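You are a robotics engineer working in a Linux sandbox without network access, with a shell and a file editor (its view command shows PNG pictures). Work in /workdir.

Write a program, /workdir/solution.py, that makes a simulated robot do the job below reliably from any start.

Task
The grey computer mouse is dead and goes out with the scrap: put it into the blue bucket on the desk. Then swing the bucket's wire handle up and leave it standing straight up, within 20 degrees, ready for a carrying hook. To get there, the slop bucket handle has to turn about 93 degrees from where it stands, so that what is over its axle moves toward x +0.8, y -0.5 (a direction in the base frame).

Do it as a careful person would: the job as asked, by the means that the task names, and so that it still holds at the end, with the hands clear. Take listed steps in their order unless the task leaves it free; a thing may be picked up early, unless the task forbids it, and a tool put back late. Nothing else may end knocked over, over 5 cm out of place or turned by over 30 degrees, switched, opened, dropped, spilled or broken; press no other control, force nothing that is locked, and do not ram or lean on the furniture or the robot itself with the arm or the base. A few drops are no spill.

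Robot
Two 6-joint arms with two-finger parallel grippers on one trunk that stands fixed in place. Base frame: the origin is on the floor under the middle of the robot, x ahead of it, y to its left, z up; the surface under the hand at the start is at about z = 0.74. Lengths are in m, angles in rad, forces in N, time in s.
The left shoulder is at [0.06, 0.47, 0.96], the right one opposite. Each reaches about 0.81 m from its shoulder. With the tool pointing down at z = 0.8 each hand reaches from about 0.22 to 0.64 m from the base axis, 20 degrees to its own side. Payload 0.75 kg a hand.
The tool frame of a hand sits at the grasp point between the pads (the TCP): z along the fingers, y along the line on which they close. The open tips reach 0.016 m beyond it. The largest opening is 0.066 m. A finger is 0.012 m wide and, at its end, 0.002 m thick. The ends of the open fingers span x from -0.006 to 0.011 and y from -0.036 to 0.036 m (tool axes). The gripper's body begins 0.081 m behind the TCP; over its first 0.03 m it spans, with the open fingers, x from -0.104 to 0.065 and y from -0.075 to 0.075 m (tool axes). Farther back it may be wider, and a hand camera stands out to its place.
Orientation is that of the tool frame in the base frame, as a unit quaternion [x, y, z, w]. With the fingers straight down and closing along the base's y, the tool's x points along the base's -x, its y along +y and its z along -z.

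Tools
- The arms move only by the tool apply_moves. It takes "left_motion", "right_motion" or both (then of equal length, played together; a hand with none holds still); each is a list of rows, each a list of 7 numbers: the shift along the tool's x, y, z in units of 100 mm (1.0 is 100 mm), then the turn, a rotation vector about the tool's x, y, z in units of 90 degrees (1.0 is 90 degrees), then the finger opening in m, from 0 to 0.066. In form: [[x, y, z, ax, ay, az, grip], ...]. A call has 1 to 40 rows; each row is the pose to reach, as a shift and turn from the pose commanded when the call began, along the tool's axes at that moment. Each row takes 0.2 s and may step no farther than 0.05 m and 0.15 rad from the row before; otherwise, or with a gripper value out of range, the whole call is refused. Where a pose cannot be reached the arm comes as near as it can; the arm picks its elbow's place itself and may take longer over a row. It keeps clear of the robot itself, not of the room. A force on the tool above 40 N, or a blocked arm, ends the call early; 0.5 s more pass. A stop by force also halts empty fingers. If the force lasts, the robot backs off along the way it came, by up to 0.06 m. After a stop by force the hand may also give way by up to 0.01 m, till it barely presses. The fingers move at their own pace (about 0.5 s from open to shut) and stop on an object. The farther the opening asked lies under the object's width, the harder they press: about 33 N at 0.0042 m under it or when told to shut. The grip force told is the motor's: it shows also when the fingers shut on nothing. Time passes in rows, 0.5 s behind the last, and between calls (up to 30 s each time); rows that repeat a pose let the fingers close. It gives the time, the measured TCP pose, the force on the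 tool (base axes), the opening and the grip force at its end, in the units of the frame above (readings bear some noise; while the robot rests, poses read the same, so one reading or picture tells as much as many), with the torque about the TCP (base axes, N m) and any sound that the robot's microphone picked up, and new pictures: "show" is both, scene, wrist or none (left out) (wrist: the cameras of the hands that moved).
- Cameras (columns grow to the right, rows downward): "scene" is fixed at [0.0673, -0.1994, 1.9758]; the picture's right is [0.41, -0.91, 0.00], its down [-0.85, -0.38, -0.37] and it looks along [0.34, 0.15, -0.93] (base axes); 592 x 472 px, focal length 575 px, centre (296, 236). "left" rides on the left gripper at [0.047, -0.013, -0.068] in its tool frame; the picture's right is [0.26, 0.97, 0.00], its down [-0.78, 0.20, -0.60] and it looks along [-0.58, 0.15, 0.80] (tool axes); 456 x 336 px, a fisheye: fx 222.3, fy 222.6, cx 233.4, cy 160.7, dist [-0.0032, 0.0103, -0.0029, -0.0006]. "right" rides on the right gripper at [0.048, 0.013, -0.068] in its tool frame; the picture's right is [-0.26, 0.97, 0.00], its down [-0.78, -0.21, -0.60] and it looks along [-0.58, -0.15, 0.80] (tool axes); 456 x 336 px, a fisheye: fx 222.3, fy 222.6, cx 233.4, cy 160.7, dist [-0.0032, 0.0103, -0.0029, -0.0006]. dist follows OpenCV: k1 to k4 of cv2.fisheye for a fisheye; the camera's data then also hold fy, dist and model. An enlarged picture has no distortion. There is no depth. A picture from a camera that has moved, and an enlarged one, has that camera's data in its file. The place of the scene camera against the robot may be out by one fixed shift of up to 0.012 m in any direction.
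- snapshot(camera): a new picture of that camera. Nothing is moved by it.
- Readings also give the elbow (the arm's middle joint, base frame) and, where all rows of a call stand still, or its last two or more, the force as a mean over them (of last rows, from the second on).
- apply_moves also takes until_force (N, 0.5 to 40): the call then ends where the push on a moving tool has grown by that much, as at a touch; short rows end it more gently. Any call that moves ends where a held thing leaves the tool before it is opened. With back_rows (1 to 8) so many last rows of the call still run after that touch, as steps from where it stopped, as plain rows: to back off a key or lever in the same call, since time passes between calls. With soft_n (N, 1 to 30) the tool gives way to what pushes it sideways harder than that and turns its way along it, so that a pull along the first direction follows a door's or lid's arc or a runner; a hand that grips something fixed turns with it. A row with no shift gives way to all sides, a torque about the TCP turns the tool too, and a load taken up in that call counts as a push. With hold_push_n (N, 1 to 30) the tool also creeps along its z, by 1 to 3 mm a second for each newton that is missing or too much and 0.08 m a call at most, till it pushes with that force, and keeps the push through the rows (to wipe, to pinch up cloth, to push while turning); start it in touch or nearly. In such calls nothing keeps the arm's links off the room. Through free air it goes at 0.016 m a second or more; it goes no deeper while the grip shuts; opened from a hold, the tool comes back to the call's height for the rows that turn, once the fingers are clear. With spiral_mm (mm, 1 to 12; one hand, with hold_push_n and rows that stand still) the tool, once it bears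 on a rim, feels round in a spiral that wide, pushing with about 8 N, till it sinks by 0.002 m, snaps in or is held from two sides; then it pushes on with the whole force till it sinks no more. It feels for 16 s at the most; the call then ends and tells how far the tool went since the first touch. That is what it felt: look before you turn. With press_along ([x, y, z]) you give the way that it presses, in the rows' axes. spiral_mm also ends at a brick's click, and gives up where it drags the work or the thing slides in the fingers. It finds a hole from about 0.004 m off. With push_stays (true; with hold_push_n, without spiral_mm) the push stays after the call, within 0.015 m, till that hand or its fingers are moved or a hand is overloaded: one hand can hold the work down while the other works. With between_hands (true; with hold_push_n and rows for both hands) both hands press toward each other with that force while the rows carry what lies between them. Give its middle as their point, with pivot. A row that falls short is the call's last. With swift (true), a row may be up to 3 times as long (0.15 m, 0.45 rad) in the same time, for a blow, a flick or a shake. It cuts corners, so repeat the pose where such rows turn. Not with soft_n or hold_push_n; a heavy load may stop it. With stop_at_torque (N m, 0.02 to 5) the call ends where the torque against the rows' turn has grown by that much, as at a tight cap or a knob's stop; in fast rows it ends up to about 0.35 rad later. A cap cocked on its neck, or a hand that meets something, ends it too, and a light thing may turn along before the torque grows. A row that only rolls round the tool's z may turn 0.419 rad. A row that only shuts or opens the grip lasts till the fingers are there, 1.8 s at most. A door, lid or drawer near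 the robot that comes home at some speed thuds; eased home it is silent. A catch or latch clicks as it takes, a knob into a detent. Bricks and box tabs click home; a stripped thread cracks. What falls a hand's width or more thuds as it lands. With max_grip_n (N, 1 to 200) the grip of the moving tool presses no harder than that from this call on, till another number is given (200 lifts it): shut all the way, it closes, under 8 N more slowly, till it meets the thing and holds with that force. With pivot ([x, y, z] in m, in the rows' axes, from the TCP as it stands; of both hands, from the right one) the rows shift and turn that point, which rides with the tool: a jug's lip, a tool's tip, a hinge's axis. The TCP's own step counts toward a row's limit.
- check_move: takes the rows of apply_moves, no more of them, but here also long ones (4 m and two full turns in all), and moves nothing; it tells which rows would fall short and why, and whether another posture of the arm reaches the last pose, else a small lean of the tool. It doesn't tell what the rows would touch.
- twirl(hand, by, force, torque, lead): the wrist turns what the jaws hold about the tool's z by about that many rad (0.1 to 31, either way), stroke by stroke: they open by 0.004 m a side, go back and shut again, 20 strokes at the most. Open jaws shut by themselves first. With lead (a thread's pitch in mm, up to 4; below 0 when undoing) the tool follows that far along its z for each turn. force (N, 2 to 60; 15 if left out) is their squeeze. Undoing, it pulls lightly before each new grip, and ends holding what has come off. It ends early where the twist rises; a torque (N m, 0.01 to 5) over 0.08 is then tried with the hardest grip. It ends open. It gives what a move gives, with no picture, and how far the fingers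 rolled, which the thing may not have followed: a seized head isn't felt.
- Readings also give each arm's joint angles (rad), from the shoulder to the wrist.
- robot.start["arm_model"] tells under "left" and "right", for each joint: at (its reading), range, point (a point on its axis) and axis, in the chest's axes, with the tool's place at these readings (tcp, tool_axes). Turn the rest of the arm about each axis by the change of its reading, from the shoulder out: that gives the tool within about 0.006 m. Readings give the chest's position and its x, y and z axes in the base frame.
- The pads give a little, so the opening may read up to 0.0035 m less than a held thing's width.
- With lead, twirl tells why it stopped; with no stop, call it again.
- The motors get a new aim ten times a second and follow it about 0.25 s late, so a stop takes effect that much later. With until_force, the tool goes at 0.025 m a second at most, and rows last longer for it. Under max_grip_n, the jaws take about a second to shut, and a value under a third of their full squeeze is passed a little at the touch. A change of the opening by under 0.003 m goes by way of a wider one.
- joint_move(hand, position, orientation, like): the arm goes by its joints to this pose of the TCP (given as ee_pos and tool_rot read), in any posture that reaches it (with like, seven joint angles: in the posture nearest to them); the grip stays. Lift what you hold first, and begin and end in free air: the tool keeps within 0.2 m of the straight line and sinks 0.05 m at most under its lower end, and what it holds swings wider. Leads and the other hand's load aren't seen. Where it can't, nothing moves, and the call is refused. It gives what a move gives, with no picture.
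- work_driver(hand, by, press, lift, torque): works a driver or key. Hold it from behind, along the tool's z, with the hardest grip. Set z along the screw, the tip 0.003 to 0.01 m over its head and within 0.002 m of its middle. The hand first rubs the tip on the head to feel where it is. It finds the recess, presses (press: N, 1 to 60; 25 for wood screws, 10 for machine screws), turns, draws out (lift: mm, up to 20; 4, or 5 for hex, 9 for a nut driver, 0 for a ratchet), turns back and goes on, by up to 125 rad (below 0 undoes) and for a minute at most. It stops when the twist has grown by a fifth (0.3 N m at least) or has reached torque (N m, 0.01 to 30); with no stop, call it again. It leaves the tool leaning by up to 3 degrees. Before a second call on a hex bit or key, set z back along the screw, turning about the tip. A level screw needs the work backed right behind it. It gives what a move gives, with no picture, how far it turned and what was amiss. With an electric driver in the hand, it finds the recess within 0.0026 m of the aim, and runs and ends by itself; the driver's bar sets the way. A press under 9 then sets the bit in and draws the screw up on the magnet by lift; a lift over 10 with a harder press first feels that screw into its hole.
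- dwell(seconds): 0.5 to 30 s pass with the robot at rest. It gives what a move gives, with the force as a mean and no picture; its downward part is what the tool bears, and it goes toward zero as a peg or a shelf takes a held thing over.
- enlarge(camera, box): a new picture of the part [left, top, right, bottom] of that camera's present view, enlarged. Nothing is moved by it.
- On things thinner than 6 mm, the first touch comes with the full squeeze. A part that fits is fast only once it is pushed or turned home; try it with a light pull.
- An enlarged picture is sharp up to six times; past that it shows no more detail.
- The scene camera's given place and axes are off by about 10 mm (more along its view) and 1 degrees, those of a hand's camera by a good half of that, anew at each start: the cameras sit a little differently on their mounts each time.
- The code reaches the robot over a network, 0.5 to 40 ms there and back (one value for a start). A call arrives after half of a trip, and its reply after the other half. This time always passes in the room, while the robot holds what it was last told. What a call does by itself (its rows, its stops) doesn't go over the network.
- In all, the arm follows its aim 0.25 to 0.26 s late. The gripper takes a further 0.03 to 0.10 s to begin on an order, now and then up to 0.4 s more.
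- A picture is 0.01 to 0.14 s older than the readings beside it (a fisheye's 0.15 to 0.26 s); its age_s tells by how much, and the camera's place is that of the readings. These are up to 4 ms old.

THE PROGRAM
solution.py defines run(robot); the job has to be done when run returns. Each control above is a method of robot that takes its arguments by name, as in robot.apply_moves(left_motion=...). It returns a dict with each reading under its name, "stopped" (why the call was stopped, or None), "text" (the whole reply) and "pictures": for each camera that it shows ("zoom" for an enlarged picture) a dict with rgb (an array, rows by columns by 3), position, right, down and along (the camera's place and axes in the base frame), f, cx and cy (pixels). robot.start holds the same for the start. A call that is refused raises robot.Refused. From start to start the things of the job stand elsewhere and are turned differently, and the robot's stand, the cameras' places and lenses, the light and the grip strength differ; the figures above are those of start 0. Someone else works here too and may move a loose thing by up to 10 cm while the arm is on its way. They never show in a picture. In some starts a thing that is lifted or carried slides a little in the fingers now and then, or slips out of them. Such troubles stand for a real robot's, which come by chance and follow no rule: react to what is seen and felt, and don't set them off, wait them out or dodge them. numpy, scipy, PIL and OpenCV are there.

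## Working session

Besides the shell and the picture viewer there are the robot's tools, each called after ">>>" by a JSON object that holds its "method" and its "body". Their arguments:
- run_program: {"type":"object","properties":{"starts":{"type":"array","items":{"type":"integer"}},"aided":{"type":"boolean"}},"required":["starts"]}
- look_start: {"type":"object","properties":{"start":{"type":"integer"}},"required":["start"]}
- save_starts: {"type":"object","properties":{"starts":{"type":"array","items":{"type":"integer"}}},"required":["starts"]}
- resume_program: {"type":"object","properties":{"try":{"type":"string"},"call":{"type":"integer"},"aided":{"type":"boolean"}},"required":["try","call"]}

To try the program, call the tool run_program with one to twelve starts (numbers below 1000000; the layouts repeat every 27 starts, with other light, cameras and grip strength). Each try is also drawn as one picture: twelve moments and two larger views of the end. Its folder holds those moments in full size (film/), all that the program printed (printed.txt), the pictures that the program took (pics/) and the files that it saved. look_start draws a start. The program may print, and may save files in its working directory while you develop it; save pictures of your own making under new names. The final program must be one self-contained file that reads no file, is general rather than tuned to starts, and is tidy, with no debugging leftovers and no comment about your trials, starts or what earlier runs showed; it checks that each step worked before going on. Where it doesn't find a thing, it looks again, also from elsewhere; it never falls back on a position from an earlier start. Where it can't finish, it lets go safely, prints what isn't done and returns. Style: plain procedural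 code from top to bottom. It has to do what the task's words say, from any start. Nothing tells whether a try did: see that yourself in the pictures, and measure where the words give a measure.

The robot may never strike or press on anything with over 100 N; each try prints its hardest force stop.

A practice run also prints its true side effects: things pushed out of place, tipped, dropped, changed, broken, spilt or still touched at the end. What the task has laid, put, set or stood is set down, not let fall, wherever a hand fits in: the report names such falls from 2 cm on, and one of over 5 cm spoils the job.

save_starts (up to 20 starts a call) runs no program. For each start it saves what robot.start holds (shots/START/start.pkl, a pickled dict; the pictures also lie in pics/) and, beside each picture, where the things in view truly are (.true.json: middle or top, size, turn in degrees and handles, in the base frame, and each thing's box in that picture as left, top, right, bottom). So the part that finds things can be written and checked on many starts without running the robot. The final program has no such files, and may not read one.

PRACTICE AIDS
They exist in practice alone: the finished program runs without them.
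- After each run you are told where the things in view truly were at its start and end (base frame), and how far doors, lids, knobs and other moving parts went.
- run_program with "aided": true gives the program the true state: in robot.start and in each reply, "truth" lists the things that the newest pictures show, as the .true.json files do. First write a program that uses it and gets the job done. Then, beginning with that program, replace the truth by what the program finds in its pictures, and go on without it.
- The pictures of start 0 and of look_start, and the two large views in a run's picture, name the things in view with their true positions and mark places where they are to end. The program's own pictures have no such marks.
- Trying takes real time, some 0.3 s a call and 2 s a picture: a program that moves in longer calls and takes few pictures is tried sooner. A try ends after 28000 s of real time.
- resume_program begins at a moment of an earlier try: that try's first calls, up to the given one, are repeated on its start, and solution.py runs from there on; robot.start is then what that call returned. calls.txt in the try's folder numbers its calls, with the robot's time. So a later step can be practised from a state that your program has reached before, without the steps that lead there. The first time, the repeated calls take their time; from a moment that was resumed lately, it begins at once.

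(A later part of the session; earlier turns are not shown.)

```bash
cd /workdir && sed -n 1400,1700p solution.py
```

```text
    pass_mouse(world, None, (origin * [1, 1, 0] + seat * UP, axes), SHIFTED["mouse"])
    world["mouse seen"] = False


def holding(world, hand):
    """Tells whether the mouse is still between the fingers; if not, they open."""
    if world[hand]["width"] < 0.025:
        print("The mouse has slipped from the fingers.")
        release(world, hand, MOUSE_SEAT)
    return world["holder"] == hand


def pinch_room(world, hand, tilt, side):
    return np.nan_to_num(pinch_worth(world, hand, lying(world), np.array([tilt]), np.array([side]))[0], nan=-1.0)


def approach(world, hand, pose):
    """Bring a hand to a pose near the mouse. Tells whether it got there with the bucket where it was.

    The mouse as seen from above and the bucket as seen from the hand tell a shifted mouse from an arm that is off its readings."""
    world["mouse seen"] = False
    park(world, other_hand(hand))
    if not travel(world, hand, posture(hand, *pose)) or bucket_moved(world):
        return False
    picture = look(world, "scene", frame(world, "mouse")[0], 0.12)
    spot(world, picture, "mouse", [world["state"]], 0.05, loosened(world["cover"], "mouse", SHIFTED["mouse"]))
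    spot(world, look(world, hand), "bucket", [world["state"]], 0.04, world["cover"], credit=0.15)
    return True


def pick(world, hand, tilt, side):
    """Come to the mouse in stages, looking at each, and lift it by its buttons. Tells whether it is held."""
    def target(by):
        return backed(chain(lying(world), hold(tilt, side)), by)

    least = min(pinch_room(world, hand, tilt, side), 0.02) - 0.008
    if not approach(world, hand, target(STAND_OFF)):
        return False
    for here, there in ((STAND_OFF, 0.035), (0.035, 0.0), (0.0, 0.0)):
        seen = see_mouse(world, look(world, hand))
        off = np.linalg.norm(target(here)[0] - frame(world, hand)[0])
        if not seen or pinch_room(world, hand, tilt, side) < least or off > 0.012 + here / 2:
            back_off(world, hand, STAND_OFF - here)
            return False
        if (here or off > 0.003) and not glide(world, hand, [target(here), target(there)], 0.012, exact=not there):
            back_off(world, hand, 0.06)
            return False
    world["picked at"] = frame(world, hand)
    fingers(world, hand, 0.0)
    pass_mouse(world, hand, frame(world, "mouse"), [0.003, 0.004, 0.003, 0.08, 0.08, 0.08])
    position, axes = target(0.01)
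    return holding(world, hand) and glide(world, hand, [(position + 0.02 * UP, axes)], 0.012) and holding(world, hand)


def set_down(world, hand, position, axes):
    """Lay the held mouse on the desk, with the tool at this pose, and see where it lies."""
    if not (travel(world, hand, posture(hand, position + 0.035 * UP, axes)) and holding(world, hand)):
        return
    glide(world, hand, [(position - PRESS * UP, axes)], 0.01)
    release(world, hand, MOUSE_SEAT)
    back_off(world, hand, STAND_OFF)
    see_mouse(world, look(world, hand))


def put_back(world):
    """Lay a mouse that is still held where it was taken from."""
    hand = world["holder"]
    for _ in range(3):
        if world["holder"] and holding(world, hand):
            set_down(world, hand, *world["picked at"])
    if world["holder"]:
        raise Unfinished("there is no free way to lay the mouse down")


def shove(world, hand, v):
    """Push the mouse out of a tight spot with the fingertips."""
    above = shove_path(lying(world), v)[1][0]
    if not approach(world, hand, above):
        return
    see_mouse(world, look(world, hand))
    moved, poses = shove_path(lying(world), v)
    if np.linalg.norm(poses[0][0] - above[0]) < 0.035:
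        fingers(world, hand, 0.03)
        if not glide(world, hand, poses, 0.012):
            back_off(world, hand, 0.06)
        fingers(world, hand, OPEN)
        pass_mouse(world, None, moved, SHIFTED["mouse"])
        see_mouse(world, look(world, hand))


def hoist(world, hand):
    """Raise the held mouse, well inside the desk's edge, as far as there is room. Tells whether that went without trouble."""
    gap, path = plan_hoist(world, hand)
    return gap < ROOMY or (follow(world, hand, path[1:]) and not bucket_moved(world))


def over_bucket(world, hand):
    """Carry the held mouse over the rim. Gives the postures that lead from there to the floor, or None."""
    for _ in range(6):
        picture = look(world, hand)
        if not holding(world, hand):
            return None
        see_load(world, picture)
        high = frame(world, hand)[0][2] > BUCKET_TOP
        if high and not see_bucket(world, picture):
            find_bucket(world)
        entries = (plan_entry(world, hand, bottom) for bottom in (-PRESS, 0.01, 0.025))
        path = next((path for gap, path in entries if gap > -0.015), None)
        if path is None:
            return None
        close = np.linalg.norm(tool_pose(hand, path[0])[0] - frame(world, hand)[0]) < 0.08
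        if (high or hoist(world, hand)) and travel(world, hand, path[0]) and close:
            return path
    return None


def climb(world, hand, path, step):
    """Take a hand back up to the beginning of the path by which it went down."""
    above = np.sum(tool_pose(hand, path[1:])[0][:, 2] > frame(world, hand)[0][2] + 0.005)
    drive(world, hand, path[above::-1], step)


def lay_in_bucket(world, hand):
    """Lay the held mouse on the bucket's floor and see that it lies there."""
    path = over_bucket(world, hand)
    if path is None:
        return
    if drive(world, hand, path[:-2], 0.025):
        drive(world, hand, path[-2:], 0.01)
    if holding(world, hand) and frame(world, hand)[0][2] < tool_pose(hand, path[-1])[0][2] + 0.03:
        release(world, hand, BUCKET_FLOOR)
        climb(world, hand, path[-6:], 0.015)
        see_mouse(world, look(world, hand))
    climb(world, hand, path, 0.025)


def in_bucket(world):
    return np.hypot(*within(world, "bucket", frame(world, "mouse")[0])[:2]) < FOOT_RADIUS - 0.015


def move_mouse(world):
    """Take the mouse one step on: out of a tight spot, into the reach of the arm at the bucket, or into the bucket."""
    hand, tilt, side, place = plan_pick(world)
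    room = pinch_room(world, hand, tilt, side)
    push = plan_shove(world) if room < ROOMY else None
    if push:
        return shove(world, *push)
    if room < -0.015:
        raise Unfinished("the mouse lies where no hand can take it")
    if pick(world, hand, tilt, side):
        if place:
            set_down(world, hand, *chain(place, hold(tilt, side)))
        else:
            lay_in_bucket(world, hand)
    put_back(world)


def scrap_mouse(world):
    for _ in range(24):
        if not world["mouse seen"]:
            survey(world)
            find_mouse(world)
        if in_bucket(world):
            return
        move_mouse(world)
    raise Unfinished("the mouse would not go into the bucket")


# ---------------------------------------------------------------- the handle

def lift_of(world):
    """How far the handle is raised from the side on which it lay."""
    lift = world["state"][SLOT["handle"]][0]
    return np.pi - lift if world["handle side"] else lift


def watch_handle(world, hand, degrees=()):
    """Measure bucket and handle with a hand's camera, else from above; the handle lies, or stands at about one of these lifts."""
    lifts = np.r_[LYING[0], np.radians(degrees)]
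    for camera, around in ((hand, None), ("scene", frame(world, "handle")[0])):
        picture = look(world, camera, around, 0.2)
        world["cover"] = loosened(loosened(world["cover"], "bucket", [0.003, 0.003, 0.02]), "handle", [0.2 * (len(degrees) > 1)])
        see_bucket(world, picture, close=camera == hand)
        if see_handle(world, picture, np.pi - lifts if world["handle side"] else lifts):
            return True
    return False


def scoop(world, hand, stance, deeper):
    """Slip a fingertip under the lying handle and lift it past the rim. Tells whether the handle came along."""
    def pose(rise, by=0.0):
        return backed(scoop_pose(world, stance, rise, deeper), by)

    if not travel(world, hand, posture(hand, *pose(0.0, STAND_OFF))) or bucket_moved(world) or not watch_handle(world, hand):
        return False
    if np.linalg.norm(pose(0.0, STAND_OFF)[0] - frame(world, hand)[0]) > 0.045:
        return False
    lifted = (glide(world, hand, [pose(0.0, 0.04), pose(0.0)], 0.012, exact=True) and watch_handle(world, hand, [2])
              and glide(world, hand, [pose(0.0)], exact=True) and glide(world, hand, [pose(0.8), pose(1.0)], 0.008)
              and watch_handle(world, hand, range(2, 35, 5)) and lift_of(world) > np.radians(8))
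    if not lifted:
        back_off(world, hand, 0.06)
    return lifted


def sweep(world, hand, low, high):
    """Push the handle most of the way up, in stages. Tells whether it came along and the bucket stayed."""
    stood = frame(world, "bucket")[0]
    poses = [sweep_pose(world, low, high, share) for share in np.linspace(0, 0.8, 8)]
    for stage, degrees in ((poses[:4], range(30, 80, 5)), (poses[4:], range(60, 100, 5))):
        if not (glide(world, hand, stage, 0.012) and watch_handle(world, hand, degrees)):
            return False
        if lift_of(world) < np.radians(15) or np.linalg.norm(frame(world, "bucket")[0] - stood) > 0.03:
            return False
    return True


def true_up(world, hand, stance):
    """Nudge the handle with either finger till it stands upright."""
    for _ in range(6):
        short = np.pi / 2 - lift_of(world)
        if not np.radians(2.5) < abs(short) < np.radians(45):
            return
        now, then = (pushing_pose(world, lift_of(world) + share * short, stance, float(short < 0)) for share in (0.0, 0.85))
        miss = frame(world, hand)[0] - now[0]
        touching = np.linalg.norm(miss) < 0.02
        if not (glide(world, hand, [(then[0] + touching * miss, then[1])], 0.006) and watch_handle(world, hand, range(60, 121, 5))):
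            return


def swing_handle(world, deeper):
    """Take the handle loosely between the open fingers, swing it up and let go of it."""
    world["handle side"] = np.pi * (world["state"][SLOT["handle"]][0] > np.pi / 2)
    worth, hand, low, high = plan_lift(world)
    if worth < -0.1:
        raise Unfinished("the handle lies where no hand can reach it")
    if not scoop(world, hand, low, deeper):
        return
    if sweep(world, hand, low, high):
        true_up(world, hand, high)
    if lift_of(world) > np.radians(75):
        glide(world, hand, [pushing_pose(world, lift_of(world), high, 0.5)], 0.01)
    back_off(world, hand, 0.06)


def raise_handle(world):
    survey(world)
    for deeper in (0.0, 0.002, 0.004, 0.002, 0.006):
        swing_handle(world, deeper)
        survey(world, np.r_[LYING, STANDING])
        if abs(lift_of(world) - np.pi / 2) < np.radians(14):
            return
        print("The handle is not up yet.")
    raise Unfinished("the handle would not stay up")


# ---------------------------------------------------------------- the job

def new_world(robot):
    world = {"robot": robot, "state": np.zeros(ENDS[-1]), "cover": np.diag(np.concatenate(list(DOUBT.values())) ** 2),
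             "holder": None, "mouse seen": False, "scene camera": camera_pose(robot.start["pictures"]["scene"]),
             **{hand: {"grip": OPEN, "lag": 0.085, "calibrated": False} for hand in HANDS}}
    note(world, robot.start)
    for hand in HANDS:
        rest(world, hand)
        world[hand + " camera"] = chain(inverse(frame(world, hand)), camera_pose(robot.start["pictures"][hand]))
    world["state"][SLOT["handle"]] = LYING[0]
    return world


def give_up(world):
    """Lay down what is held and take the arms away, as far as that can be done."""
    try:
        put_back(world)
        for hand in HANDS:
            park(world, hand)
    except (Unfinished, world["robot"].Refused) as trouble:
        print(f"The arms are not parked ({trouble}).")


def run(robot):
    world = new_world(robot)
    to_do = ["put the mouse into the bucket", "stand the handle up"]
    try:
        find_desk(world)
        scrap_mouse(world)
        to_do.pop(0)
        raise_handle(world)
    except (Unfinished, robot.Refused) as trouble:
        give_up(world)
        print(f"Not done: {' and '.join(to_do)} ({trouble}).")
        return
    print("The mouse lies in the bucket and the handle stands upright.")
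```

```bash
cd /workdir && python - <<'E'
import ast,re
s=open('solution.py').read()
t=ast.parse(s)
defs=[]
for n in t.body:
    if isinstance(n,(ast.FunctionDef,ast.ClassDef)): defs.append(n.name)
    elif isinstance(n,ast.Assign):
        for x in ast.walk(n):
            if isinstance(x,ast.Name) and isinstance(x.ctx,ast.Store) and x.id.isupper(): defs.append(x.id)
loads={x.id for x in ast.walk(t) if isinstance(x,ast.Name) and isinstance(x.ctx,ast.Load)}
print([d for d in defs if d not in loads])
for f in t.body:
    if isinstance(f,ast.FunctionDef):
        st={x.id for x in ast.walk(f) if isinstance(x,ast.Name) and isinstance(x.ctx,ast.Store)}|{a.arg for x in ast.walk(f) if isinstance(x,ast.arguments) for a in x.args}
        ld={x.id for x in ast.walk(f) if isinstance(x,ast.Name) and isinstance(x.ctx,ast.Load)}
        u=st-ld-{'_'}
        if u: print(f.name,u)
print(re.findall(r'truth|open\(|imwrite|pickle',s))
E
```

```text
[]
desk_distance {'world'}
plan_entry {'q'}
[]
```

>>> {"method": "run_program", "body": {"starts": [240,241,242,243,244,245,246,247,248,249,250,251]}}

```text
start 240: the program ran to its end; ended at 182 s after 128 calls; force stops 0; side effects: none; picture: runs/037_start240/film.png
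truly, at the start (base frame, m): grey mouse middle [0.555, -0.202, 0.762], turned -118.0 degrees; slop bucket middle [0.483, 0.268, 0.872], turned -20.0 degrees; slop bucket handle middle [0.438, 0.143, 0.978], turned to 93.0 degrees (shut 93.0, open -93.0); grey headphones middle [0.52, -0.485, 1.121], turned -90.0 degrees; blue memory card middle [0.21, 0.61, 0.759], turned -90.0 degrees; memory card rack middle [0.25, 0.61, 0.747], turned -90.0 degrees; channel one fader middle [0.492, -0.655, 0.802], slid to -0.0 (shut 0.0, open 0.055)
truly, at the end (base frame, m): grey mouse middle [0.513, 0.261, 0.763], turned 77.0 degrees; slop bucket middle [0.484, 0.268, 0.872], turned -20.0 degrees; slop bucket handle middle [0.482, 0.264, 1.118], turned to 1.8 degrees (shut 93.0, open -93.0); grey headphones middle [0.52, -0.485, 1.121], turned -90.0 degrees; channel one fader middle [0.492, -0.655, 0.802], slid to -0.0 (shut 0.0, open 0.055); memory card rack middle [0.25, 0.61, 0.747], turned -90.0 degrees; computer music button middle [0.376, 0.669, 0.788], slid to -0.0 (shut 0.0, open 0.003); channel two fader middle [0.492, -0.685, 0.802], slid to -0.0 (shut 0.0, open 0.055); computer backup button middle [0.376, 0.711, 0.788], slid to -0.0 (shut 0.0, open 0.003); computer write button middle [0.376, 0.753, 0.788], slid to -0.0 (shut 0.0, open 0.003); channel one pan knob middle [0.58, -0.655, 0.822], turned to 120.0 degrees (shut 0.0, open 240.0)
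truly, parts that move: slop bucket handle turns from 93 (shut) to -93 (open) degrees: 93 at the start, 1.8 to 93 on the way, 1.8 at the end; channel one fader slides from 0 (shut) to 55 (open) mm: -0 at the start, -0 to -0 on the way, -0 at the end; channel one pan knob turns from 0 (shut) to 240 (open) degrees: 120 at the start, 120 to 120 on the way, 120 at the end; curved monitor power switch turns from 0 (shut) to 24 (open) degrees: 24 at the start, 24 to 24 on the way, 24 at the end; channel two fader slides from 0 (shut) to 55 (open) mm: -0 at the start, -0 to -0 on the way, -0 at the end; channel three fader slides from 0 (shut) to 55 (open) mm: 17 at the start, 17 to 17 on the way, 17 at the end; computer music button slides from 0 (shut) to 3 (open) mm: -0 at the start, -0 to -0 on the way, -0 at the end; computer backup button slides from 0 (shut) to 3 (open) mm: -0 at the start, -0 to -0 on the way, -0 at the end
The mouse lies in the bucket and the handle stands upright.

start 241: the program ran to its end; ended at 202 s after 136 calls; force stops 0; side effects: none; picture: runs/037_start241/film.png
truly, at the start (base frame, m): grey mouse middle [0.479, -0.402, 0.762], turned -118.0 degrees; slop bucket middle [0.459, 0.029, 0.872], turned -88.0 degrees; slop bucket handle middle [0.326, 0.025, 0.978], turned to 93.0 degrees (shut 93.0, open -93.0); grey headphones middle [0.52, -0.685, 1.121], turned -90.0 degrees; computer music button middle [0.376, 0.469, 0.788], slid to -0.0 (shut 0.0, open 0.003); computer backup button middle [0.376, 0.511, 0.788], slid to -0.0 (shut 0.0, open 0.003); computer write button middle [0.376, 0.553, 0.788], slid to -0.0 (shut 0.0, open 0.003); computer power button middle [0.376, 0.595, 0.788], slid to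 -0.0 (shut 0.0, open 0.003); white memory card middle [0.29, 0.41, 0.759], turned -90.0 degrees; green memory card middle [0.27, 0.41, 0.759], turned -90.0 degrees; black memory card middle [0.25, 0.41, 0.759], turned -90.0 degrees; blue memory card middle [0.21, 0.41, 0.759], turned -90.0 degrees; computer middle [0.45, 0.51, 0.785], turned -90.0 degrees; memory card rack middle [0.25, 0.41, 0.747], turned -90.0 degrees
truly, at the end (base frame, m): grey mouse middle [0.455, 0.033, 0.763], turned 92.0 degrees; slop bucket middle [0.46, 0.028, 0.872], turned -88.0 degrees; slop bucket handle middle [0.458, 0.028, 1.118], turned to 0.6 degrees (shut 93.0, open -93.0); grey headphones middle [0.52, -0.685, 1.121], turned -90.0 degrees; mouse mat middle [0.412, -0.3, 0.741], turned 180.0 degrees; black memory card middle [0.25, 0.41, 0.759], turned -90.0 degrees; green memory card middle [0.27, 0.41, 0.759], turned -90.0 degrees; white memory card middle [0.29, 0.41, 0.759], turned -90.0 degrees; microphone middle [0.396, -0.72, 1.338], turned to 0.0 degrees (shut 0.0, open 80.0); memory card rack middle [0.25, 0.41, 0.747], turned -90.0 degrees; computer middle [0.45, 0.51, 0.785], turned -90.0 degrees
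truly, parts that move: slop bucket handle turns from 93 (shut) to -93 (open) degrees: 93 at the start, 0.6 to 93 on the way, 0.6 at the end; computer music button slides from 0 (shut) to 3 (open) mm: -0 at the start, -0 to -0 on the way, -0 at the end; computer backup button slides from 0 (shut) to 3 (open) mm: -0 at the start, -0 to -0 on the way, -0 at the end; computer write button slides from 0 (shut) to 3 (open) mm: -0 at the start, -0 to -0 on the way, -0 at the end; computer power button slides from 0 (shut) to 3 (open) mm: -0 at the start, -0 to -0 on the way, -0 at the end; microphone turns from 0 (shut) to 80 (open) degrees: 0 at the start, 0 to 0 on the way, 0 at the end
The mouse lies in the bucket and the handle stands upright.

start 242: the program ran to its end; ended at 228 s after 160 calls; force stops 0; side effects: none; picture: runs/037_start242/film.png
truly, at the start (base frame, m): grey mouse middle [0.554, -0.202, 0.762], turned -118.0 degrees; slop bucket middle [0.432, 0.297, 0.872], turned 91.0 degrees; slop bucket handle middle [0.565, 0.299, 0.978], turned to 93.0 degrees (shut 93.0, open -93.0); grey headphones middle [0.52, -0.485, 1.121], turned -90.0 degrees; white memory card middle [0.29, 0.61, 0.759], turned -90.0 degrees; green memory card middle [0.27, 0.61, 0.759], turned -90.0 degrees; black memory card middle [0.25, 0.61, 0.759], turned -90.0 degrees; computer music button middle [0.376, 0.669, 0.788], slid to -0.0 (shut 0.0, open 0.003); red memory card middle [0.23, 0.61, 0.759], turned -90.0 degrees; inkjet scanner output flap middle [0.573, -0.302, 1.446], turned to -0.0 degrees (shut 0.0, open 62.0); blue memory card middle [0.21, 0.61, 0.759], turned -90.0 degrees; memory card rack middle [0.25, 0.61, 0.747], turned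 -90.0 degrees
truly, at the end (base frame, m): grey mouse middle [0.448, 0.281, 0.763], turned 83.0 degrees; slop bucket middle [0.427, 0.292, 0.872], turned 92.0 degrees; slop bucket handle middle [0.43, 0.292, 1.118], turned to 1.3 degrees (shut 93.0, open -93.0); grey headphones middle [0.52, -0.485, 1.121], turned -90.0 degrees; blue memory card middle [0.21, 0.61, 0.759], turned -90.0 degrees; red memory card middle [0.23, 0.61, 0.759], turned -90.0 degrees; black memory card middle [0.25, 0.61, 0.759], turned -90.0 degrees; green memory card middle [0.27, 0.61, 0.759], turned -90.0 degrees; white memory card middle [0.29, 0.61, 0.759], turned -90.0 degrees; channel one fader middle [0.492, -0.655, 0.802], slid to -0.0 (shut 0.0, open 0.055); memory card rack middle [0.25, 0.61, 0.747], turned -90.0 degrees; computer music button middle [0.376, 0.669, 0.788], slid to -0.0 (shut 0.0, open 0.003); channel two fader middle [0.492, -0.685, 0.802], slid to -0.0 (shut 0.0, open 0.055); computer backup button middle [0.376, 0.711, 0.788], slid to -0.0 (shut 0.0, open 0.003); computer write button middle [0.376, 0.753, 0.788], slid to -0.0 (shut 0.0, open 0.003); channel three fader middle [0.508, -0.715, 0.805], slid to 0.017 (shut 0.0, open 0.055)
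truly, parts that move: slop bucket handle turns from 93 (shut) to -93 (open) degrees: 93 at the start, 1.3 to 93 on the way, 1.3 at the end; computer music button slides from 0 (shut) to 3 (open) mm: -0 at the start, -0 to -0 on the way, -0 at the end; inkjet scanner output flap turns from 0 (shut) to 62 (open) degrees: -0 at the start, -0 to -0 on the way, -0 at the end; channel one pan knob turns from 0 (shut) to 240 (open) degrees: 120 at the start, 120 to 120 on the way, 120 at the end; channel one fader slides from 0 (shut) to 55 (open) mm: -0 at the start, -0 to -0 on the way, -0 at the end; channel two fader slides from 0 (shut) to 55 (open) mm: -0 at the start, -0 to -0 on the way, -0 at the end; channel three fader slides from 0 (shut) to 55 (open) mm: 17 at the start, 17 to 17 on the way, 17 at the end; computer power button slides from 0 (shut) to 3 (open) mm: -0 at the start, -0 to -0 on the way, -0 at the end
The mouse has slipped from the fingers.
The mouse lies in the bucket and the handle stands upright.

start 243: the program ran to its end; ended at 255 s after 182 calls; force stops 0; side effects: none; picture: runs/037_start243/film.png
truly, at the start (base frame, m): grey mouse middle [0.488, -0.402, 0.762], turned -118.0 degrees; slop bucket middle [0.457, 0.096, 0.872], turned -122.0 degrees; slop bucket handle middle [0.344, 0.166, 0.978], turned to 93.0 degrees (shut 93.0, open -93.0); grey headphones middle [0.52, -0.685, 1.121], turned -90.0 degrees; computer music button middle [0.376, 0.469, 0.788], slid to -0.0 (shut 0.0, open 0.003); computer backup button middle [0.376, 0.511, 0.788], slid to -0.0 (shut 0.0, open 0.003); computer write button middle [0.376, 0.553, 0.788], slid to -0.0 (shut 0.0, open 0.003); computer power button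 middle [0.376, 0.595, 0.788], slid to -0.0 (shut 0.0, open 0.003); red memory card middle [0.23, 0.41, 0.759], turned -90.0 degrees; blue memory card middle [0.21, 0.41, 0.759], turned -90.0 degrees; computer middle [0.45, 0.51, 0.785], turned -90.0 degrees; memory card rack middle [0.25, 0.41, 0.747], turned -90.0 degrees
truly, at the end (base frame, m): grey mouse middle [0.478, 0.109, 0.763], turned 143.0 degrees; slop bucket middle [0.459, 0.094, 0.872], turned -122.0 degrees; slop bucket handle middle [0.456, 0.096, 1.118], turned to 1.4 degrees (shut 93.0, open -93.0); grey headphones middle [0.52, -0.685, 1.121], turned -90.0 degrees; computer write button middle [0.376, 0.553, 0.788], slid to -0.0 (shut 0.0, open 0.003); computer power button middle [0.376, 0.595, 0.788], slid to -0.0 (shut 0.0, open 0.003); computer backup button middle [0.376, 0.511, 0.788], slid to -0.0 (shut 0.0, open 0.003); computer music button middle [0.376, 0.469, 0.788], slid to -0.0 (shut 0.0, open 0.003); mouse mat middle [0.421, -0.3, 0.741], turned -180.0 degrees; microphone middle [0.396, -0.72, 1.338], turned to 0.0 degrees (shut 0.0, open 80.0); memory card rack middle [0.25, 0.41, 0.747], turned -90.0 degrees; computer middle [0.45, 0.51, 0.785], turned -90.0 degrees
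truly, parts that move: slop bucket handle turns from 93 (shut) to -93 (open) degrees: 93 at the start, 1.4 to 93 on the way, 1.4 at the end; computer music button slides from 0 (shut) to 3 (open) mm: -0 at the start, -0 to -0 on the way, -0 at the end; computer backup button slides from 0 (shut) to 3 (open) mm: -0 at the start, -0 to -0 on the way, -0 at the end; computer write button slides from 0 (shut) to 3 (open) mm: -0 at the start, -0 to -0 on the way, -0 at the end; computer power button slides from 0 (shut) to 3 (open) mm: -0 at the start, -0 to -0 on the way, -0 at the end; microphone turns from 0 (shut) to 80 (open) degrees: 0 at the start, 0 to 0 on the way, 0 at the end; curved monitor power switch turns from 0 (shut) to 24 (open) degrees: 24 at the start, 24 to 24 on the way, 24 at the end
The mouse has slipped from the fingers.
The mouse lies in the bucket and the handle stands upright.

start 244: the program ran to its end; ended at 185 s after 130 calls; force stops 0; side effects: none; picture: runs/037_start244/film.png
truly, at the start (base frame, m): grey mouse middle [0.548, -0.402, 0.762], turned -118.0 degrees; slop bucket middle [0.477, 0.128, 0.872], turned 16.0 degrees; slop bucket handle middle [0.515, 0.001, 0.978], turned to 93.0 degrees (shut 93.0, open -93.0); grey headphones middle [0.52, -0.685, 1.121], turned -90.0 degrees; computer music button middle [0.376, 0.469, 0.788], slid to -0.0 (shut 0.0, open 0.003); computer backup button middle [0.376, 0.511, 0.788], slid to -0.0 (shut 0.0, open 0.003); white memory card middle [0.29, 0.41, 0.759], turned -90.0 degrees; computer middle [0.45, 0.51, 0.785], turned -90.0 degrees; blue memory card middle [0.21, 0.41, 0.759], turned -90.0 degrees; memory card rack middle [0.25, 0.41, 0.747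], turned -90.0 degrees
truly, at the end (base frame, m): grey mouse middle [0.499, 0.128, 0.763], turned 90.0 degrees; slop bucket middle [0.477, 0.128, 0.872], turned 17.0 degrees; slop bucket handle middle [0.478, 0.124, 1.118], turned to 1.6 degrees (shut 93.0, open -93.0); grey headphones middle [0.52, -0.685, 1.121], turned -90.0 degrees; computer write button middle [0.376, 0.553, 0.788], slid to -0.0 (shut 0.0, open 0.003); computer backup button middle [0.376, 0.511, 0.788], slid to -0.0 (shut 0.0, open 0.003); computer music button middle [0.376, 0.469, 0.788], slid to -0.0 (shut 0.0, open 0.003); white memory card middle [0.29, 0.41, 0.759], turned -90.0 degrees; memory card rack middle [0.25, 0.41, 0.747], turned -90.0 degrees; mouse mat middle [0.481, -0.3, 0.741], turned 180.0 degrees; computer middle [0.45, 0.51, 0.785], turned -90.0 degrees
truly, parts that move: slop bucket handle turns from 93 (shut) to -93 (open) degrees: 93 at the start, 1.6 to 93 on the way, 1.6 at the end; computer music button slides from 0 (shut) to 3 (open) mm: -0 at the start, -0 to -0 on the way, -0 at the end; computer backup button slides from 0 (shut) to 3 (open) mm: -0 at the start, -0 to -0 on the way, -0 at the end; computer write button slides from 0 (shut) to 3 (open) mm: -0 at the start, -0 to -0 on the way, -0 at the end; curved monitor power switch turns from 0 (shut) to 24 (open) degrees: 24 at the start, 24 to 24 on the way, 24 at the end; computer power button slides from 0 (shut) to 3 (open) mm: -0 at the start, -0 to -0 on the way, -0 at the end
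The mouse lies in the bucket and the handle stands upright.

start 245: the program ran to its end; ended at 223 s after 164 calls; force stops 0; side effects: none; picture: runs/037_start245/film.png
truly, at the start (base frame, m): grey mouse middle [0.542, -0.302, 0.762], turned -118.0 degrees; slop bucket middle [0.46, 0.124, 0.872], turned -166.0 degrees; slop bucket handle middle [0.429, 0.253, 0.978], turned to 93.0 degrees (shut 93.0, open -93.0); microphone middle [0.396, -0.62, 1.338], turned to 0.0 degrees (shut 0.0, open 80.0); grey headphones middle [0.52, -0.585, 1.121], turned -90.0 degrees; computer music button middle [0.376, 0.569, 0.788], slid to -0.0 (shut 0.0, open 0.003); inkjet scanner output flap middle [0.573, -0.402, 1.446], turned to -0.0 degrees (shut 0.0, open 62.0); computer backup button middle [0.376, 0.611, 0.788], slid to -0.0 (shut 0.0, open 0.003); red memory card middle [0.23, 0.51, 0.759], turned -90.0 degrees; blue memory card middle [0.21, 0.51, 0.759], turned -90.0 degrees; memory card rack middle [0.25, 0.51, 0.747], turned -90.0 degrees; computer write button middle [0.376, 0.653, 0.788], slid to -0.0 (shut 0.0, open 0.003); computer middle [0.45, 0.61, 0.785], turned -90.0 degrees
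truly, at the end (base frame, m): grey mouse middle [0.504, 0.201, 0.763], turned 62.0 degrees; slop bucket middle [0.476, 0.21, 0.872], turned -161.0 degrees; slop bucket handle middle [0.476, 0.21, 1.118], turned to 0.1 degrees (shut 93.0, open -93.0); grey headphones middle [0.52, -0.585, 1.121], turned -90.0 degrees; microphone middle [0.396, -0.62, 1.338], turned to 0.0 degrees (shut 0.0, open 80.0); memory card rack middle [0.25, 0.51, 0.747], turned -90.0 degrees; computer middle [0.45, 0.61, 0.785], turned -90.0 degrees
truly, parts that move: slop bucket handle turns from 93 (shut) to -93 (open) degrees: 93 at the start, 0.1 to 93 on the way, 0.1 at the end; microphone turns from 0 (shut) to 80 (open) degrees: 0 at the start, 0 to 0 on the way, 0 at the end; computer music button slides from 0 (shut) to 3 (open) mm: -0 at the start, -0 to -0 on the way, -0 at the end; inkjet scanner output flap turns from 0 (shut) to 62 (open) degrees: -0 at the start, -0 to -0 on the way, -0 at the end; computer backup button slides from 0 (shut) to 3 (open) mm: -0 at the start, -0 to -0 on the way, -0 at the end; computer write button slides from 0 (shut) to 3 (open) mm: -0 at the start, -0 to -0 on the way, -0 at the end; curved monitor power switch turns from 0 (shut) to 24 (open) degrees: 24 at the start, 24 to 24 on the way, 24 at the end
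The mouse lies in the bucket and the handle stands upright.

start 246: the program ran to its end; ended at 197 s after 134 calls; force stops 0; side effects: none; picture: runs/037_start246/film.png
truly, at the start (base frame, m): grey mouse middle [0.54, -0.302, 0.762], turned -118.0 degrees; slop bucket middle [0.465, 0.178, 0.872], turned 154.0 degrees; slop bucket handle middle [0.522, 0.298, 0.978], turned to 93.0 degrees (shut 93.0, open -93.0); grey headphones middle [0.52, -0.585, 1.121], turned -90.0 degrees; computer music button middle [0.376, 0.569, 0.788], slid to -0.0 (shut 0.0, open 0.003); white memory card middle [0.29, 0.51, 0.759], turned -90.0 degrees; green memory card middle [0.27, 0.51, 0.759], turned -90.0 degrees; computer backup button middle [0.376, 0.611, 0.788], slid to -0.0 (shut 0.0, open 0.003); black memory card middle [0.25, 0.51, 0.759], turned -90.0 degrees; red memory card middle [0.23, 0.51, 0.759], turned -90.0 degrees; blue memory card middle [0.21, 0.51, 0.759], turned -90.0 degrees; memory card rack middle [0.25, 0.51, 0.747], turned -90.0 degrees; computer write button middle [0.376, 0.653, 0.788], slid to -0.0 (shut 0.0, open 0.003); computer middle [0.45, 0.61, 0.785], turned -90.0 degrees; computer power button middle [0.376, 0.695, 0.788], slid to -0.0 (shut 0.0, open 0.003)
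truly, at the end (base frame, m): grey mouse middle [0.487, 0.175, 0.763], turned 83.0 degrees; slop bucket middle [0.465, 0.177, 0.872], turned 154.0 degrees; slop bucket handle middle [0.466, 0.179, 1.118], turned to 0.8 degrees (shut 93.0, open -93.0); grey headphones middle [0.52, -0.585, 1.121], turned -90.0 degrees; microphone middle [0.396, -0.62, 1.338], turned to 0.0 degrees (shut 0.0, open 80.0); red memory card middle [0.23, 0.51, 0.759], turned -90.0 degrees; black memory card middle [0.25, 0.51, 0.759], turned -90.0 degrees; computer music button middle [0.376, 0.569, 0.788], slid to -0.0 (shut 0.0, open 0.003); green memory card middle [0.27, 0.51, 0.759], turned -90.0 degrees; computer backup button middle [0.376, 0.611, 0.788], slid to -0.0 (shut 0.0, open 0.003); white memory card middle [0.29, 0.51, 0.759], turned -90.0 degrees; memory card rack middle [0.25, 0.51, 0.747], turned -90.0 degrees; computer middle [0.45, 0.61, 0.785], turned -90.0 degrees
truly, parts that move: slop bucket handle turns from 93 (shut) to -93 (open) degrees: 93 at the start, 0.8 to 93 on the way, 0.8 at the end; computer music button slides from 0 (shut) to 3 (open) mm: -0 at the start, -0 to -0 on the way, -0 at the end; computer backup button slides from 0 (shut) to 3 (open) mm: -0 at the start, -0 to -0 on the way, -0 at the end; computer write button slides from 0 (shut) to 3 (open) mm: -0 at the start, -0 to -0 on the way, -0 at the end; computer power button slides from 0 (shut) to 3 (open) mm: -0 at the start, -0 to -0 on the way, -0 at the end; microphone turns from 0 (shut) to 80 (open) degrees: 0 at the start, 0 to 0 on the way, 0 at the end
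The mouse lies in the bucket and the handle stands upright.

start 247: the program ran to its end; ended at 295 s after 218 calls; force stops 0; side effects: none; picture: runs/037_start247/film.png
truly, at the start (base frame, m): grey mouse middle [0.55, -0.302, 0.762], turned -118.0 degrees; slop bucket middle [0.462, 0.189, 0.872], turned -92.0 degrees; slop bucket handle middle [0.329, 0.194, 0.978], turned to 93.0 degrees (shut 93.0, open -93.0); grey headphones middle [0.52, -0.585, 1.121], turned -90.0 degrees; computer music button middle [0.376, 0.569, 0.788], slid to -0.0 (shut 0.0, open 0.003); white memory card middle [0.29, 0.51, 0.759], turned -90.0 degrees; green memory card middle [0.27, 0.51, 0.759], turned -90.0 degrees; black memory card middle [0.25, 0.51, 0.759], turned -90.0 degrees; red memory card middle [0.23, 0.51, 0.759], turned -90.0 degrees; blue memory card middle [0.21, 0.51, 0.759], turned -90.0 degrees; memory card rack middle [0.25, 0.51, 0.747], turned -90.0 degrees; computer middle [0.45, 0.61, 0.785], turned -90.0 degrees
truly, at the end (base frame, m): grey mouse middle [0.489, 0.183, 0.763], turned 66.0 degrees; slop bucket middle [0.463, 0.189, 0.872], turned -92.0 degrees; slop bucket handle middle [0.462, 0.189, 1.118], turned to 0.2 degrees (shut 93.0, open -93.0); grey headphones middle [0.52, -0.585, 1.121], turned -90.0 degrees; red memory card middle [0.23, 0.51, 0.759], turned -90.0 degrees; black memory card middle [0.25, 0.51, 0.759], turned -90.0 degrees; computer music button middle [0.376, 0.569, 0.788], slid to -0.0 (shut 0.0, open 0.003); green memory card middle [0.27, 0.51, 0.759], turned -90.0 degrees; white memory card middle [0.29, 0.51, 0.759], turned -90.0 degrees; memory card rack middle [0.25, 0.51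, 0.747], turned -90.0 degrees; computer middle [0.45, 0.61, 0.785], turned -90.0 degrees
truly, parts that move: slop bucket handle turns from 93 (shut) to -93 (open) degrees: 93 at the start, 0.2 to 93 on the way, 0.2 at the end; computer music button slides from 0 (shut) to 3 (open) mm: -0 at the start, -0 to -0 on the way, -0 at the end; microphone turns from 0 (shut) to 80 (open) degrees: 0 at the start, 0 to 0 on the way, 0 at the end
The mouse has slipped from the fingers.
The mouse has slipped from the fingers.
The mouse lies in the bucket and the handle stands upright.

start 248: the program ran to its end; ended at 185 s after 131 calls; force stops 0; side effects: none; picture: runs/037_start248/film.png
truly, at the start (base frame, m): grey mouse middle [0.51, -0.324, 0.762], turned -118.0 degrees; slop bucket middle [0.422, 0.085, 0.872], turned 177.0 degrees; slop bucket handle middle [0.428, 0.218, 0.978], turned to 93.0 degrees (shut 93.0, open -93.0); grey headphones middle [0.52, -0.585, 1.121], turned -90.0 degrees; computer music button middle [0.376, 0.569, 0.788], slid to -0.0 (shut 0.0, open 0.003); computer backup button middle [0.376, 0.611, 0.788], slid to -0.0 (shut 0.0, open 0.003); blue memory card middle [0.21, 0.51, 0.759], turned -90.0 degrees; memory card rack middle [0.25, 0.51, 0.747], turned -90.0 degrees; computer middle [0.45, 0.61, 0.785], turned -90.0 degrees
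truly, at the end (base frame, m): grey mouse middle [0.454, 0.081, 0.763], turned 91.0 degrees; slop bucket middle [0.422, 0.085, 0.872], turned 177.0 degrees; slop bucket handle middle [0.422, 0.088, 1.118], turned to 1.3 degrees (shut 93.0, open -93.0); grey headphones middle [0.52, -0.585, 1.121], turned -90.0 degrees; microphone middle [0.396, -0.62, 1.338], turned to 0.0 degrees (shut 0.0, open 80.0); computer middle [0.45, 0.61, 0.785], turned -90.0 degrees; mouse mat middle [0.443, -0.222, 0.741], turned -180.0 degrees
truly, parts that move: slop bucket handle turns from 93 (shut) to -93 (open) degrees: 93 at the start, 1.3 to 93 on the way, 1.3 at the end; computer music button slides from 0 (shut) to 3 (open) mm: -0 at the start, -0 to -0 on the way, -0 at the end; computer backup button slides from 0 (shut) to 3 (open) mm: -0 at the start, -0 to -0 on the way, -0 at the end; microphone turns from 0 (shut) to 80 (open) degrees: 0 at the start, 0 to 0 on the way, 0 at the end
The mouse lies in the bucket and the handle stands upright.

start 249: the program ran to its end; ended at 187 s after 133 calls; force stops 0; side effects: none; picture: runs/037_start249/film.png
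truly, at the start (base frame, m): grey mouse middle [0.556, -0.352, 0.762], turned -118.0 degrees; slop bucket middle [0.468, 0.095, 0.872], turned 30.0 degrees; slop bucket handle middle [0.535, -0.02, 0.978], turned to 93.0 degrees (shut 93.0, open -93.0); grey headphones middle [0.52, -0.635, 1.121], turned -90.0 degrees; computer music button middle [0.376, 0.519, 0.788], slid to -0.0 (shut 0.0, open 0.003); computer backup button middle [0.376, 0.561, 0.788], slid to -0.0 (shut 0.0, open 0.003); white memory card middle [0.29, 0.46, 0.759], turned -90.0 degrees; green memory card middle [0.27, 0.46, 0.759], turned -90.0 degrees; computer write button middle [0.376, 0.603, 0.788], slid to -0.0 (shut 0.0, open 0.003); black memory card middle [0.25, 0.46, 0.759], turned -90.0 degrees; red memory card middle [0.23, 0.46, 0.759], turned -90.0 degrees; blue memory card middle [0.21, 0.46, 0.759], turned -90.0 degrees; memory card rack middle [0.25, 0.46, 0.747], turned -90.0 degrees; computer power button middle [0.376, 0.645, 0.788], slid to -0.0 (shut 0.0, open 0.003); computer middle [0.45, 0.56, 0.785], turned -90.0 degrees
truly, at the end (base frame, m): grey mouse middle [0.5, 0.096, 0.763], turned 89.0 degrees; slop bucket middle [0.468, 0.094, 0.872], turned 31.0 degrees; slop bucket handle middle [0.469, 0.092, 1.118], turned to 0.7 degrees (shut 93.0, open -93.0); grey headphones middle [0.52, -0.635, 1.121], turned -90.0 degrees; computer write button middle [0.376, 0.603, 0.788], slid to -0.0 (shut 0.0, open 0.003); blue memory card middle [0.21, 0.46, 0.759], turned -90.0 degrees; red memory card middle [0.23, 0.46, 0.759], turned -90.0 degrees; computer power button middle [0.376, 0.645, 0.788], slid to -0.0 (shut 0.0, open 0.003); black memory card middle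 [0.25, 0.46, 0.759], turned -90.0 degrees; green memory card middle [0.27, 0.46, 0.759], turned -90.0 degrees; white memory card middle [0.29, 0.46, 0.759], turned -90.0 degrees; memory card rack middle [0.25, 0.46, 0.747], turned -90.0 degrees; computer middle [0.45, 0.56, 0.785], turned -90.0 degrees
truly, parts that move: slop bucket handle turns from 93 (shut) to -93 (open) degrees: 93 at the start, 0.7 to 93 on the way, 0.7 at the end; computer music button slides from 0 (shut) to 3 (open) mm: -0 at the start, -0 to -0 on the way, -0 at the end; computer backup button slides from 0 (shut) to 3 (open) mm: -0 at the start, -0 to -0 on the way, -0 at the end; computer write button slides from 0 (shut) to 3 (open) mm: -0 at the start, -0 to -0 on the way, -0 at the end; computer power button slides from 0 (shut) to 3 (open) mm: -0 at the start, -0 to -0 on the way, -0 at the end; microphone turns from 0 (shut) to 80 (open) degrees: 0 at the start, 0 to 0 on the way, 0 at the end; curved monitor power switch turns from 0 (shut) to 24 (open) degrees: 24 at the start, 24 to 24 on the way, 24 at the end
The mouse lies in the bucket and the handle stands upright.

start 250: the program ran to its end; ended at 191 s after 131 calls; force stops 0; side effects: none; picture: runs/037_start250/film.png
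truly, at the start (base frame, m): grey mouse middle [0.541, -0.352, 0.762], turned -118.0 degrees; slop bucket middle [0.435, 0.165, 0.872], turned 112.0 degrees; slop bucket handle middle [0.558, 0.215, 0.978], turned to 93.0 degrees (shut 93.0, open -93.0); grey headphones middle [0.52, -0.635, 1.121], turned -90.0 degrees; computer music button middle [0.376, 0.519, 0.788], slid to -0.0 (shut 0.0, open 0.003); computer backup button middle [0.376, 0.561, 0.788], slid to -0.0 (shut 0.0, open 0.003); computer write button middle [0.376, 0.603, 0.788], slid to -0.0 (shut 0.0, open 0.003); blue memory card middle [0.21, 0.46, 0.759], turned -90.0 degrees; memory card rack middle [0.25, 0.46, 0.747], turned -90.0 degrees; computer middle [0.45, 0.56, 0.785], turned -90.0 degrees
truly, at the end (base frame, m): grey mouse middle [0.463, 0.162, 0.763], turned 80.0 degrees; slop bucket middle [0.435, 0.163, 0.872], turned 111.0 degrees; slop bucket handle middle [0.439, 0.164, 1.118], turned to 2.0 degrees (shut 93.0, open -93.0); grey headphones middle [0.52, -0.635, 1.121], turned -90.0 degrees; computer backup button middle [0.376, 0.561, 0.788], slid to -0.0 (shut 0.0, open 0.003); computer write button middle [0.376, 0.603, 0.788], slid to -0.0 (shut 0.0, open 0.003); computer music button middle [0.376, 0.519, 0.788], slid to -0.0 (shut 0.0, open 0.003); blue memory card middle [0.21, 0.46, 0.759], turned -90.0 degrees; red memory card middle [0.23, 0.46, 0.759], turned -90.0 degrees; black memory card middle [0.25, 0.46, 0.759], turned -90.0 degrees; computer power button middle [0.376, 0.645, 0.788], slid to -0.0 (shut 0.0, open 0.003); green memory card middle [0.27, 0.46, 0.759], turned -90.0 degrees; white memory card middle [0.29, 0.46, 0.759], turned -90.0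 degrees; memory card rack middle [0.25, 0.46, 0.747], turned -90.0 degrees; computer middle [0.45, 0.56, 0.785], turned -90.0 degrees; mouse mat middle [0.474, -0.25, 0.741], turned 180.0 degrees
truly, parts that move: slop bucket handle turns from 93 (shut) to -93 (open) degrees: 93 at the start, 2 to 93 on the way, 2 at the end; computer music button slides from 0 (shut) to 3 (open) mm: -0 at the start, -0 to -0 on the way, -0 at the end; computer backup button slides from 0 (shut) to 3 (open) mm: -0 at the start, -0 to -0 on the way, -0 at the end; computer write button slides from 0 (shut) to 3 (open) mm: -0 at the start, -0 to -0 on the way, -0 at the end; microphone turns from 0 (shut) to 80 (open) degrees: 0 at the start, 0 to 0 on the way, 0 at the end; computer power button slides from 0 (shut) to 3 (open) mm: -0 at the start, -0 to -0 on the way, -0 at the end
The mouse lies in the bucket and the handle stands upright.

start 251: the program ran to its end; ended at 192 s after 131 calls; force stops 0; side effects: none; picture: runs/037_start251/film.png
truly, at the start (base frame, m): grey mouse middle [0.553, -0.202, 0.762], turned -118.0 degrees; slop bucket middle [0.483, 0.277, 0.872], turned 81.0 degrees; slop bucket handle middle [0.614, 0.255, 0.978], turned to 93.0 degrees (shut 93.0, open -93.0); grey headphones middle [0.52, -0.485, 1.121], turned -90.0 degrees; computer music button middle [0.376, 0.669, 0.788], slid to -0.0 (shut 0.0, open 0.003); blue memory card middle [0.21, 0.61, 0.759], turned -90.0 degrees; memory card rack middle [0.25, 0.61, 0.747], turned -90.0 degrees; microphone boom middle [0.534, -0.7, 1.456], turned to 0.0 degrees (shut 0.0, open 70.0); computer backup button middle [0.376, 0.711, 0.788], slid to -0.0 (shut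 0.0, open 0.003)
truly, at the end (base frame, m): grey mouse middle [0.501, 0.28, 0.763], turned 67.0 degrees; slop bucket middle [0.475, 0.283, 0.872], turned 76.0 degrees; slop bucket handle middle [0.477, 0.283, 1.118], turned to 0.7 degrees (shut 93.0, open -93.0); grey headphones middle [0.52, -0.485, 1.121], turned -90.0 degrees; channel one fader middle [0.492, -0.655, 0.802], slid to -0.0 (shut 0.0, open 0.055); channel one pan knob middle [0.58, -0.655, 0.822], turned to 120.0 degrees (shut 0.0, open 240.0)
truly, parts that move: slop bucket handle turns from 93 (shut) to -93 (open) degrees: 93 at the start, 0.7 to 93 on the way, 0.7 at the end; computer music button slides from 0 (shut) to 3 (open) mm: -0 at the start, -0 to -0 on the way, -0 at the end; microphone boom turns from 0 (shut) to 70 (open) degrees: 0 at the start, 0 to 0 on the way, 0 at the end; computer backup button slides from 0 (shut) to 3 (open) mm: -0 at the start, -0 to -0 on the way, -0 at the end; computer write button slides from 0 (shut) to 3 (open) mm: -0 at the start, -0 to -0 on the way, -0 at the end; channel two fader slides from 0 (shut) to 55 (open) mm: -0 at the start, -0 to -0 on the way, -0 at the end; channel one pan knob turns from 0 (shut) to 240 (open) degrees: 120 at the start, 120 to 120 on the way, 120 at the end; channel one fader slides from 0 (shut) to 55 (open) mm: -0 at the start, -0 to -0 on the way, -0 at the end
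The mouse lies in the bucket and the handle stands upright.
```

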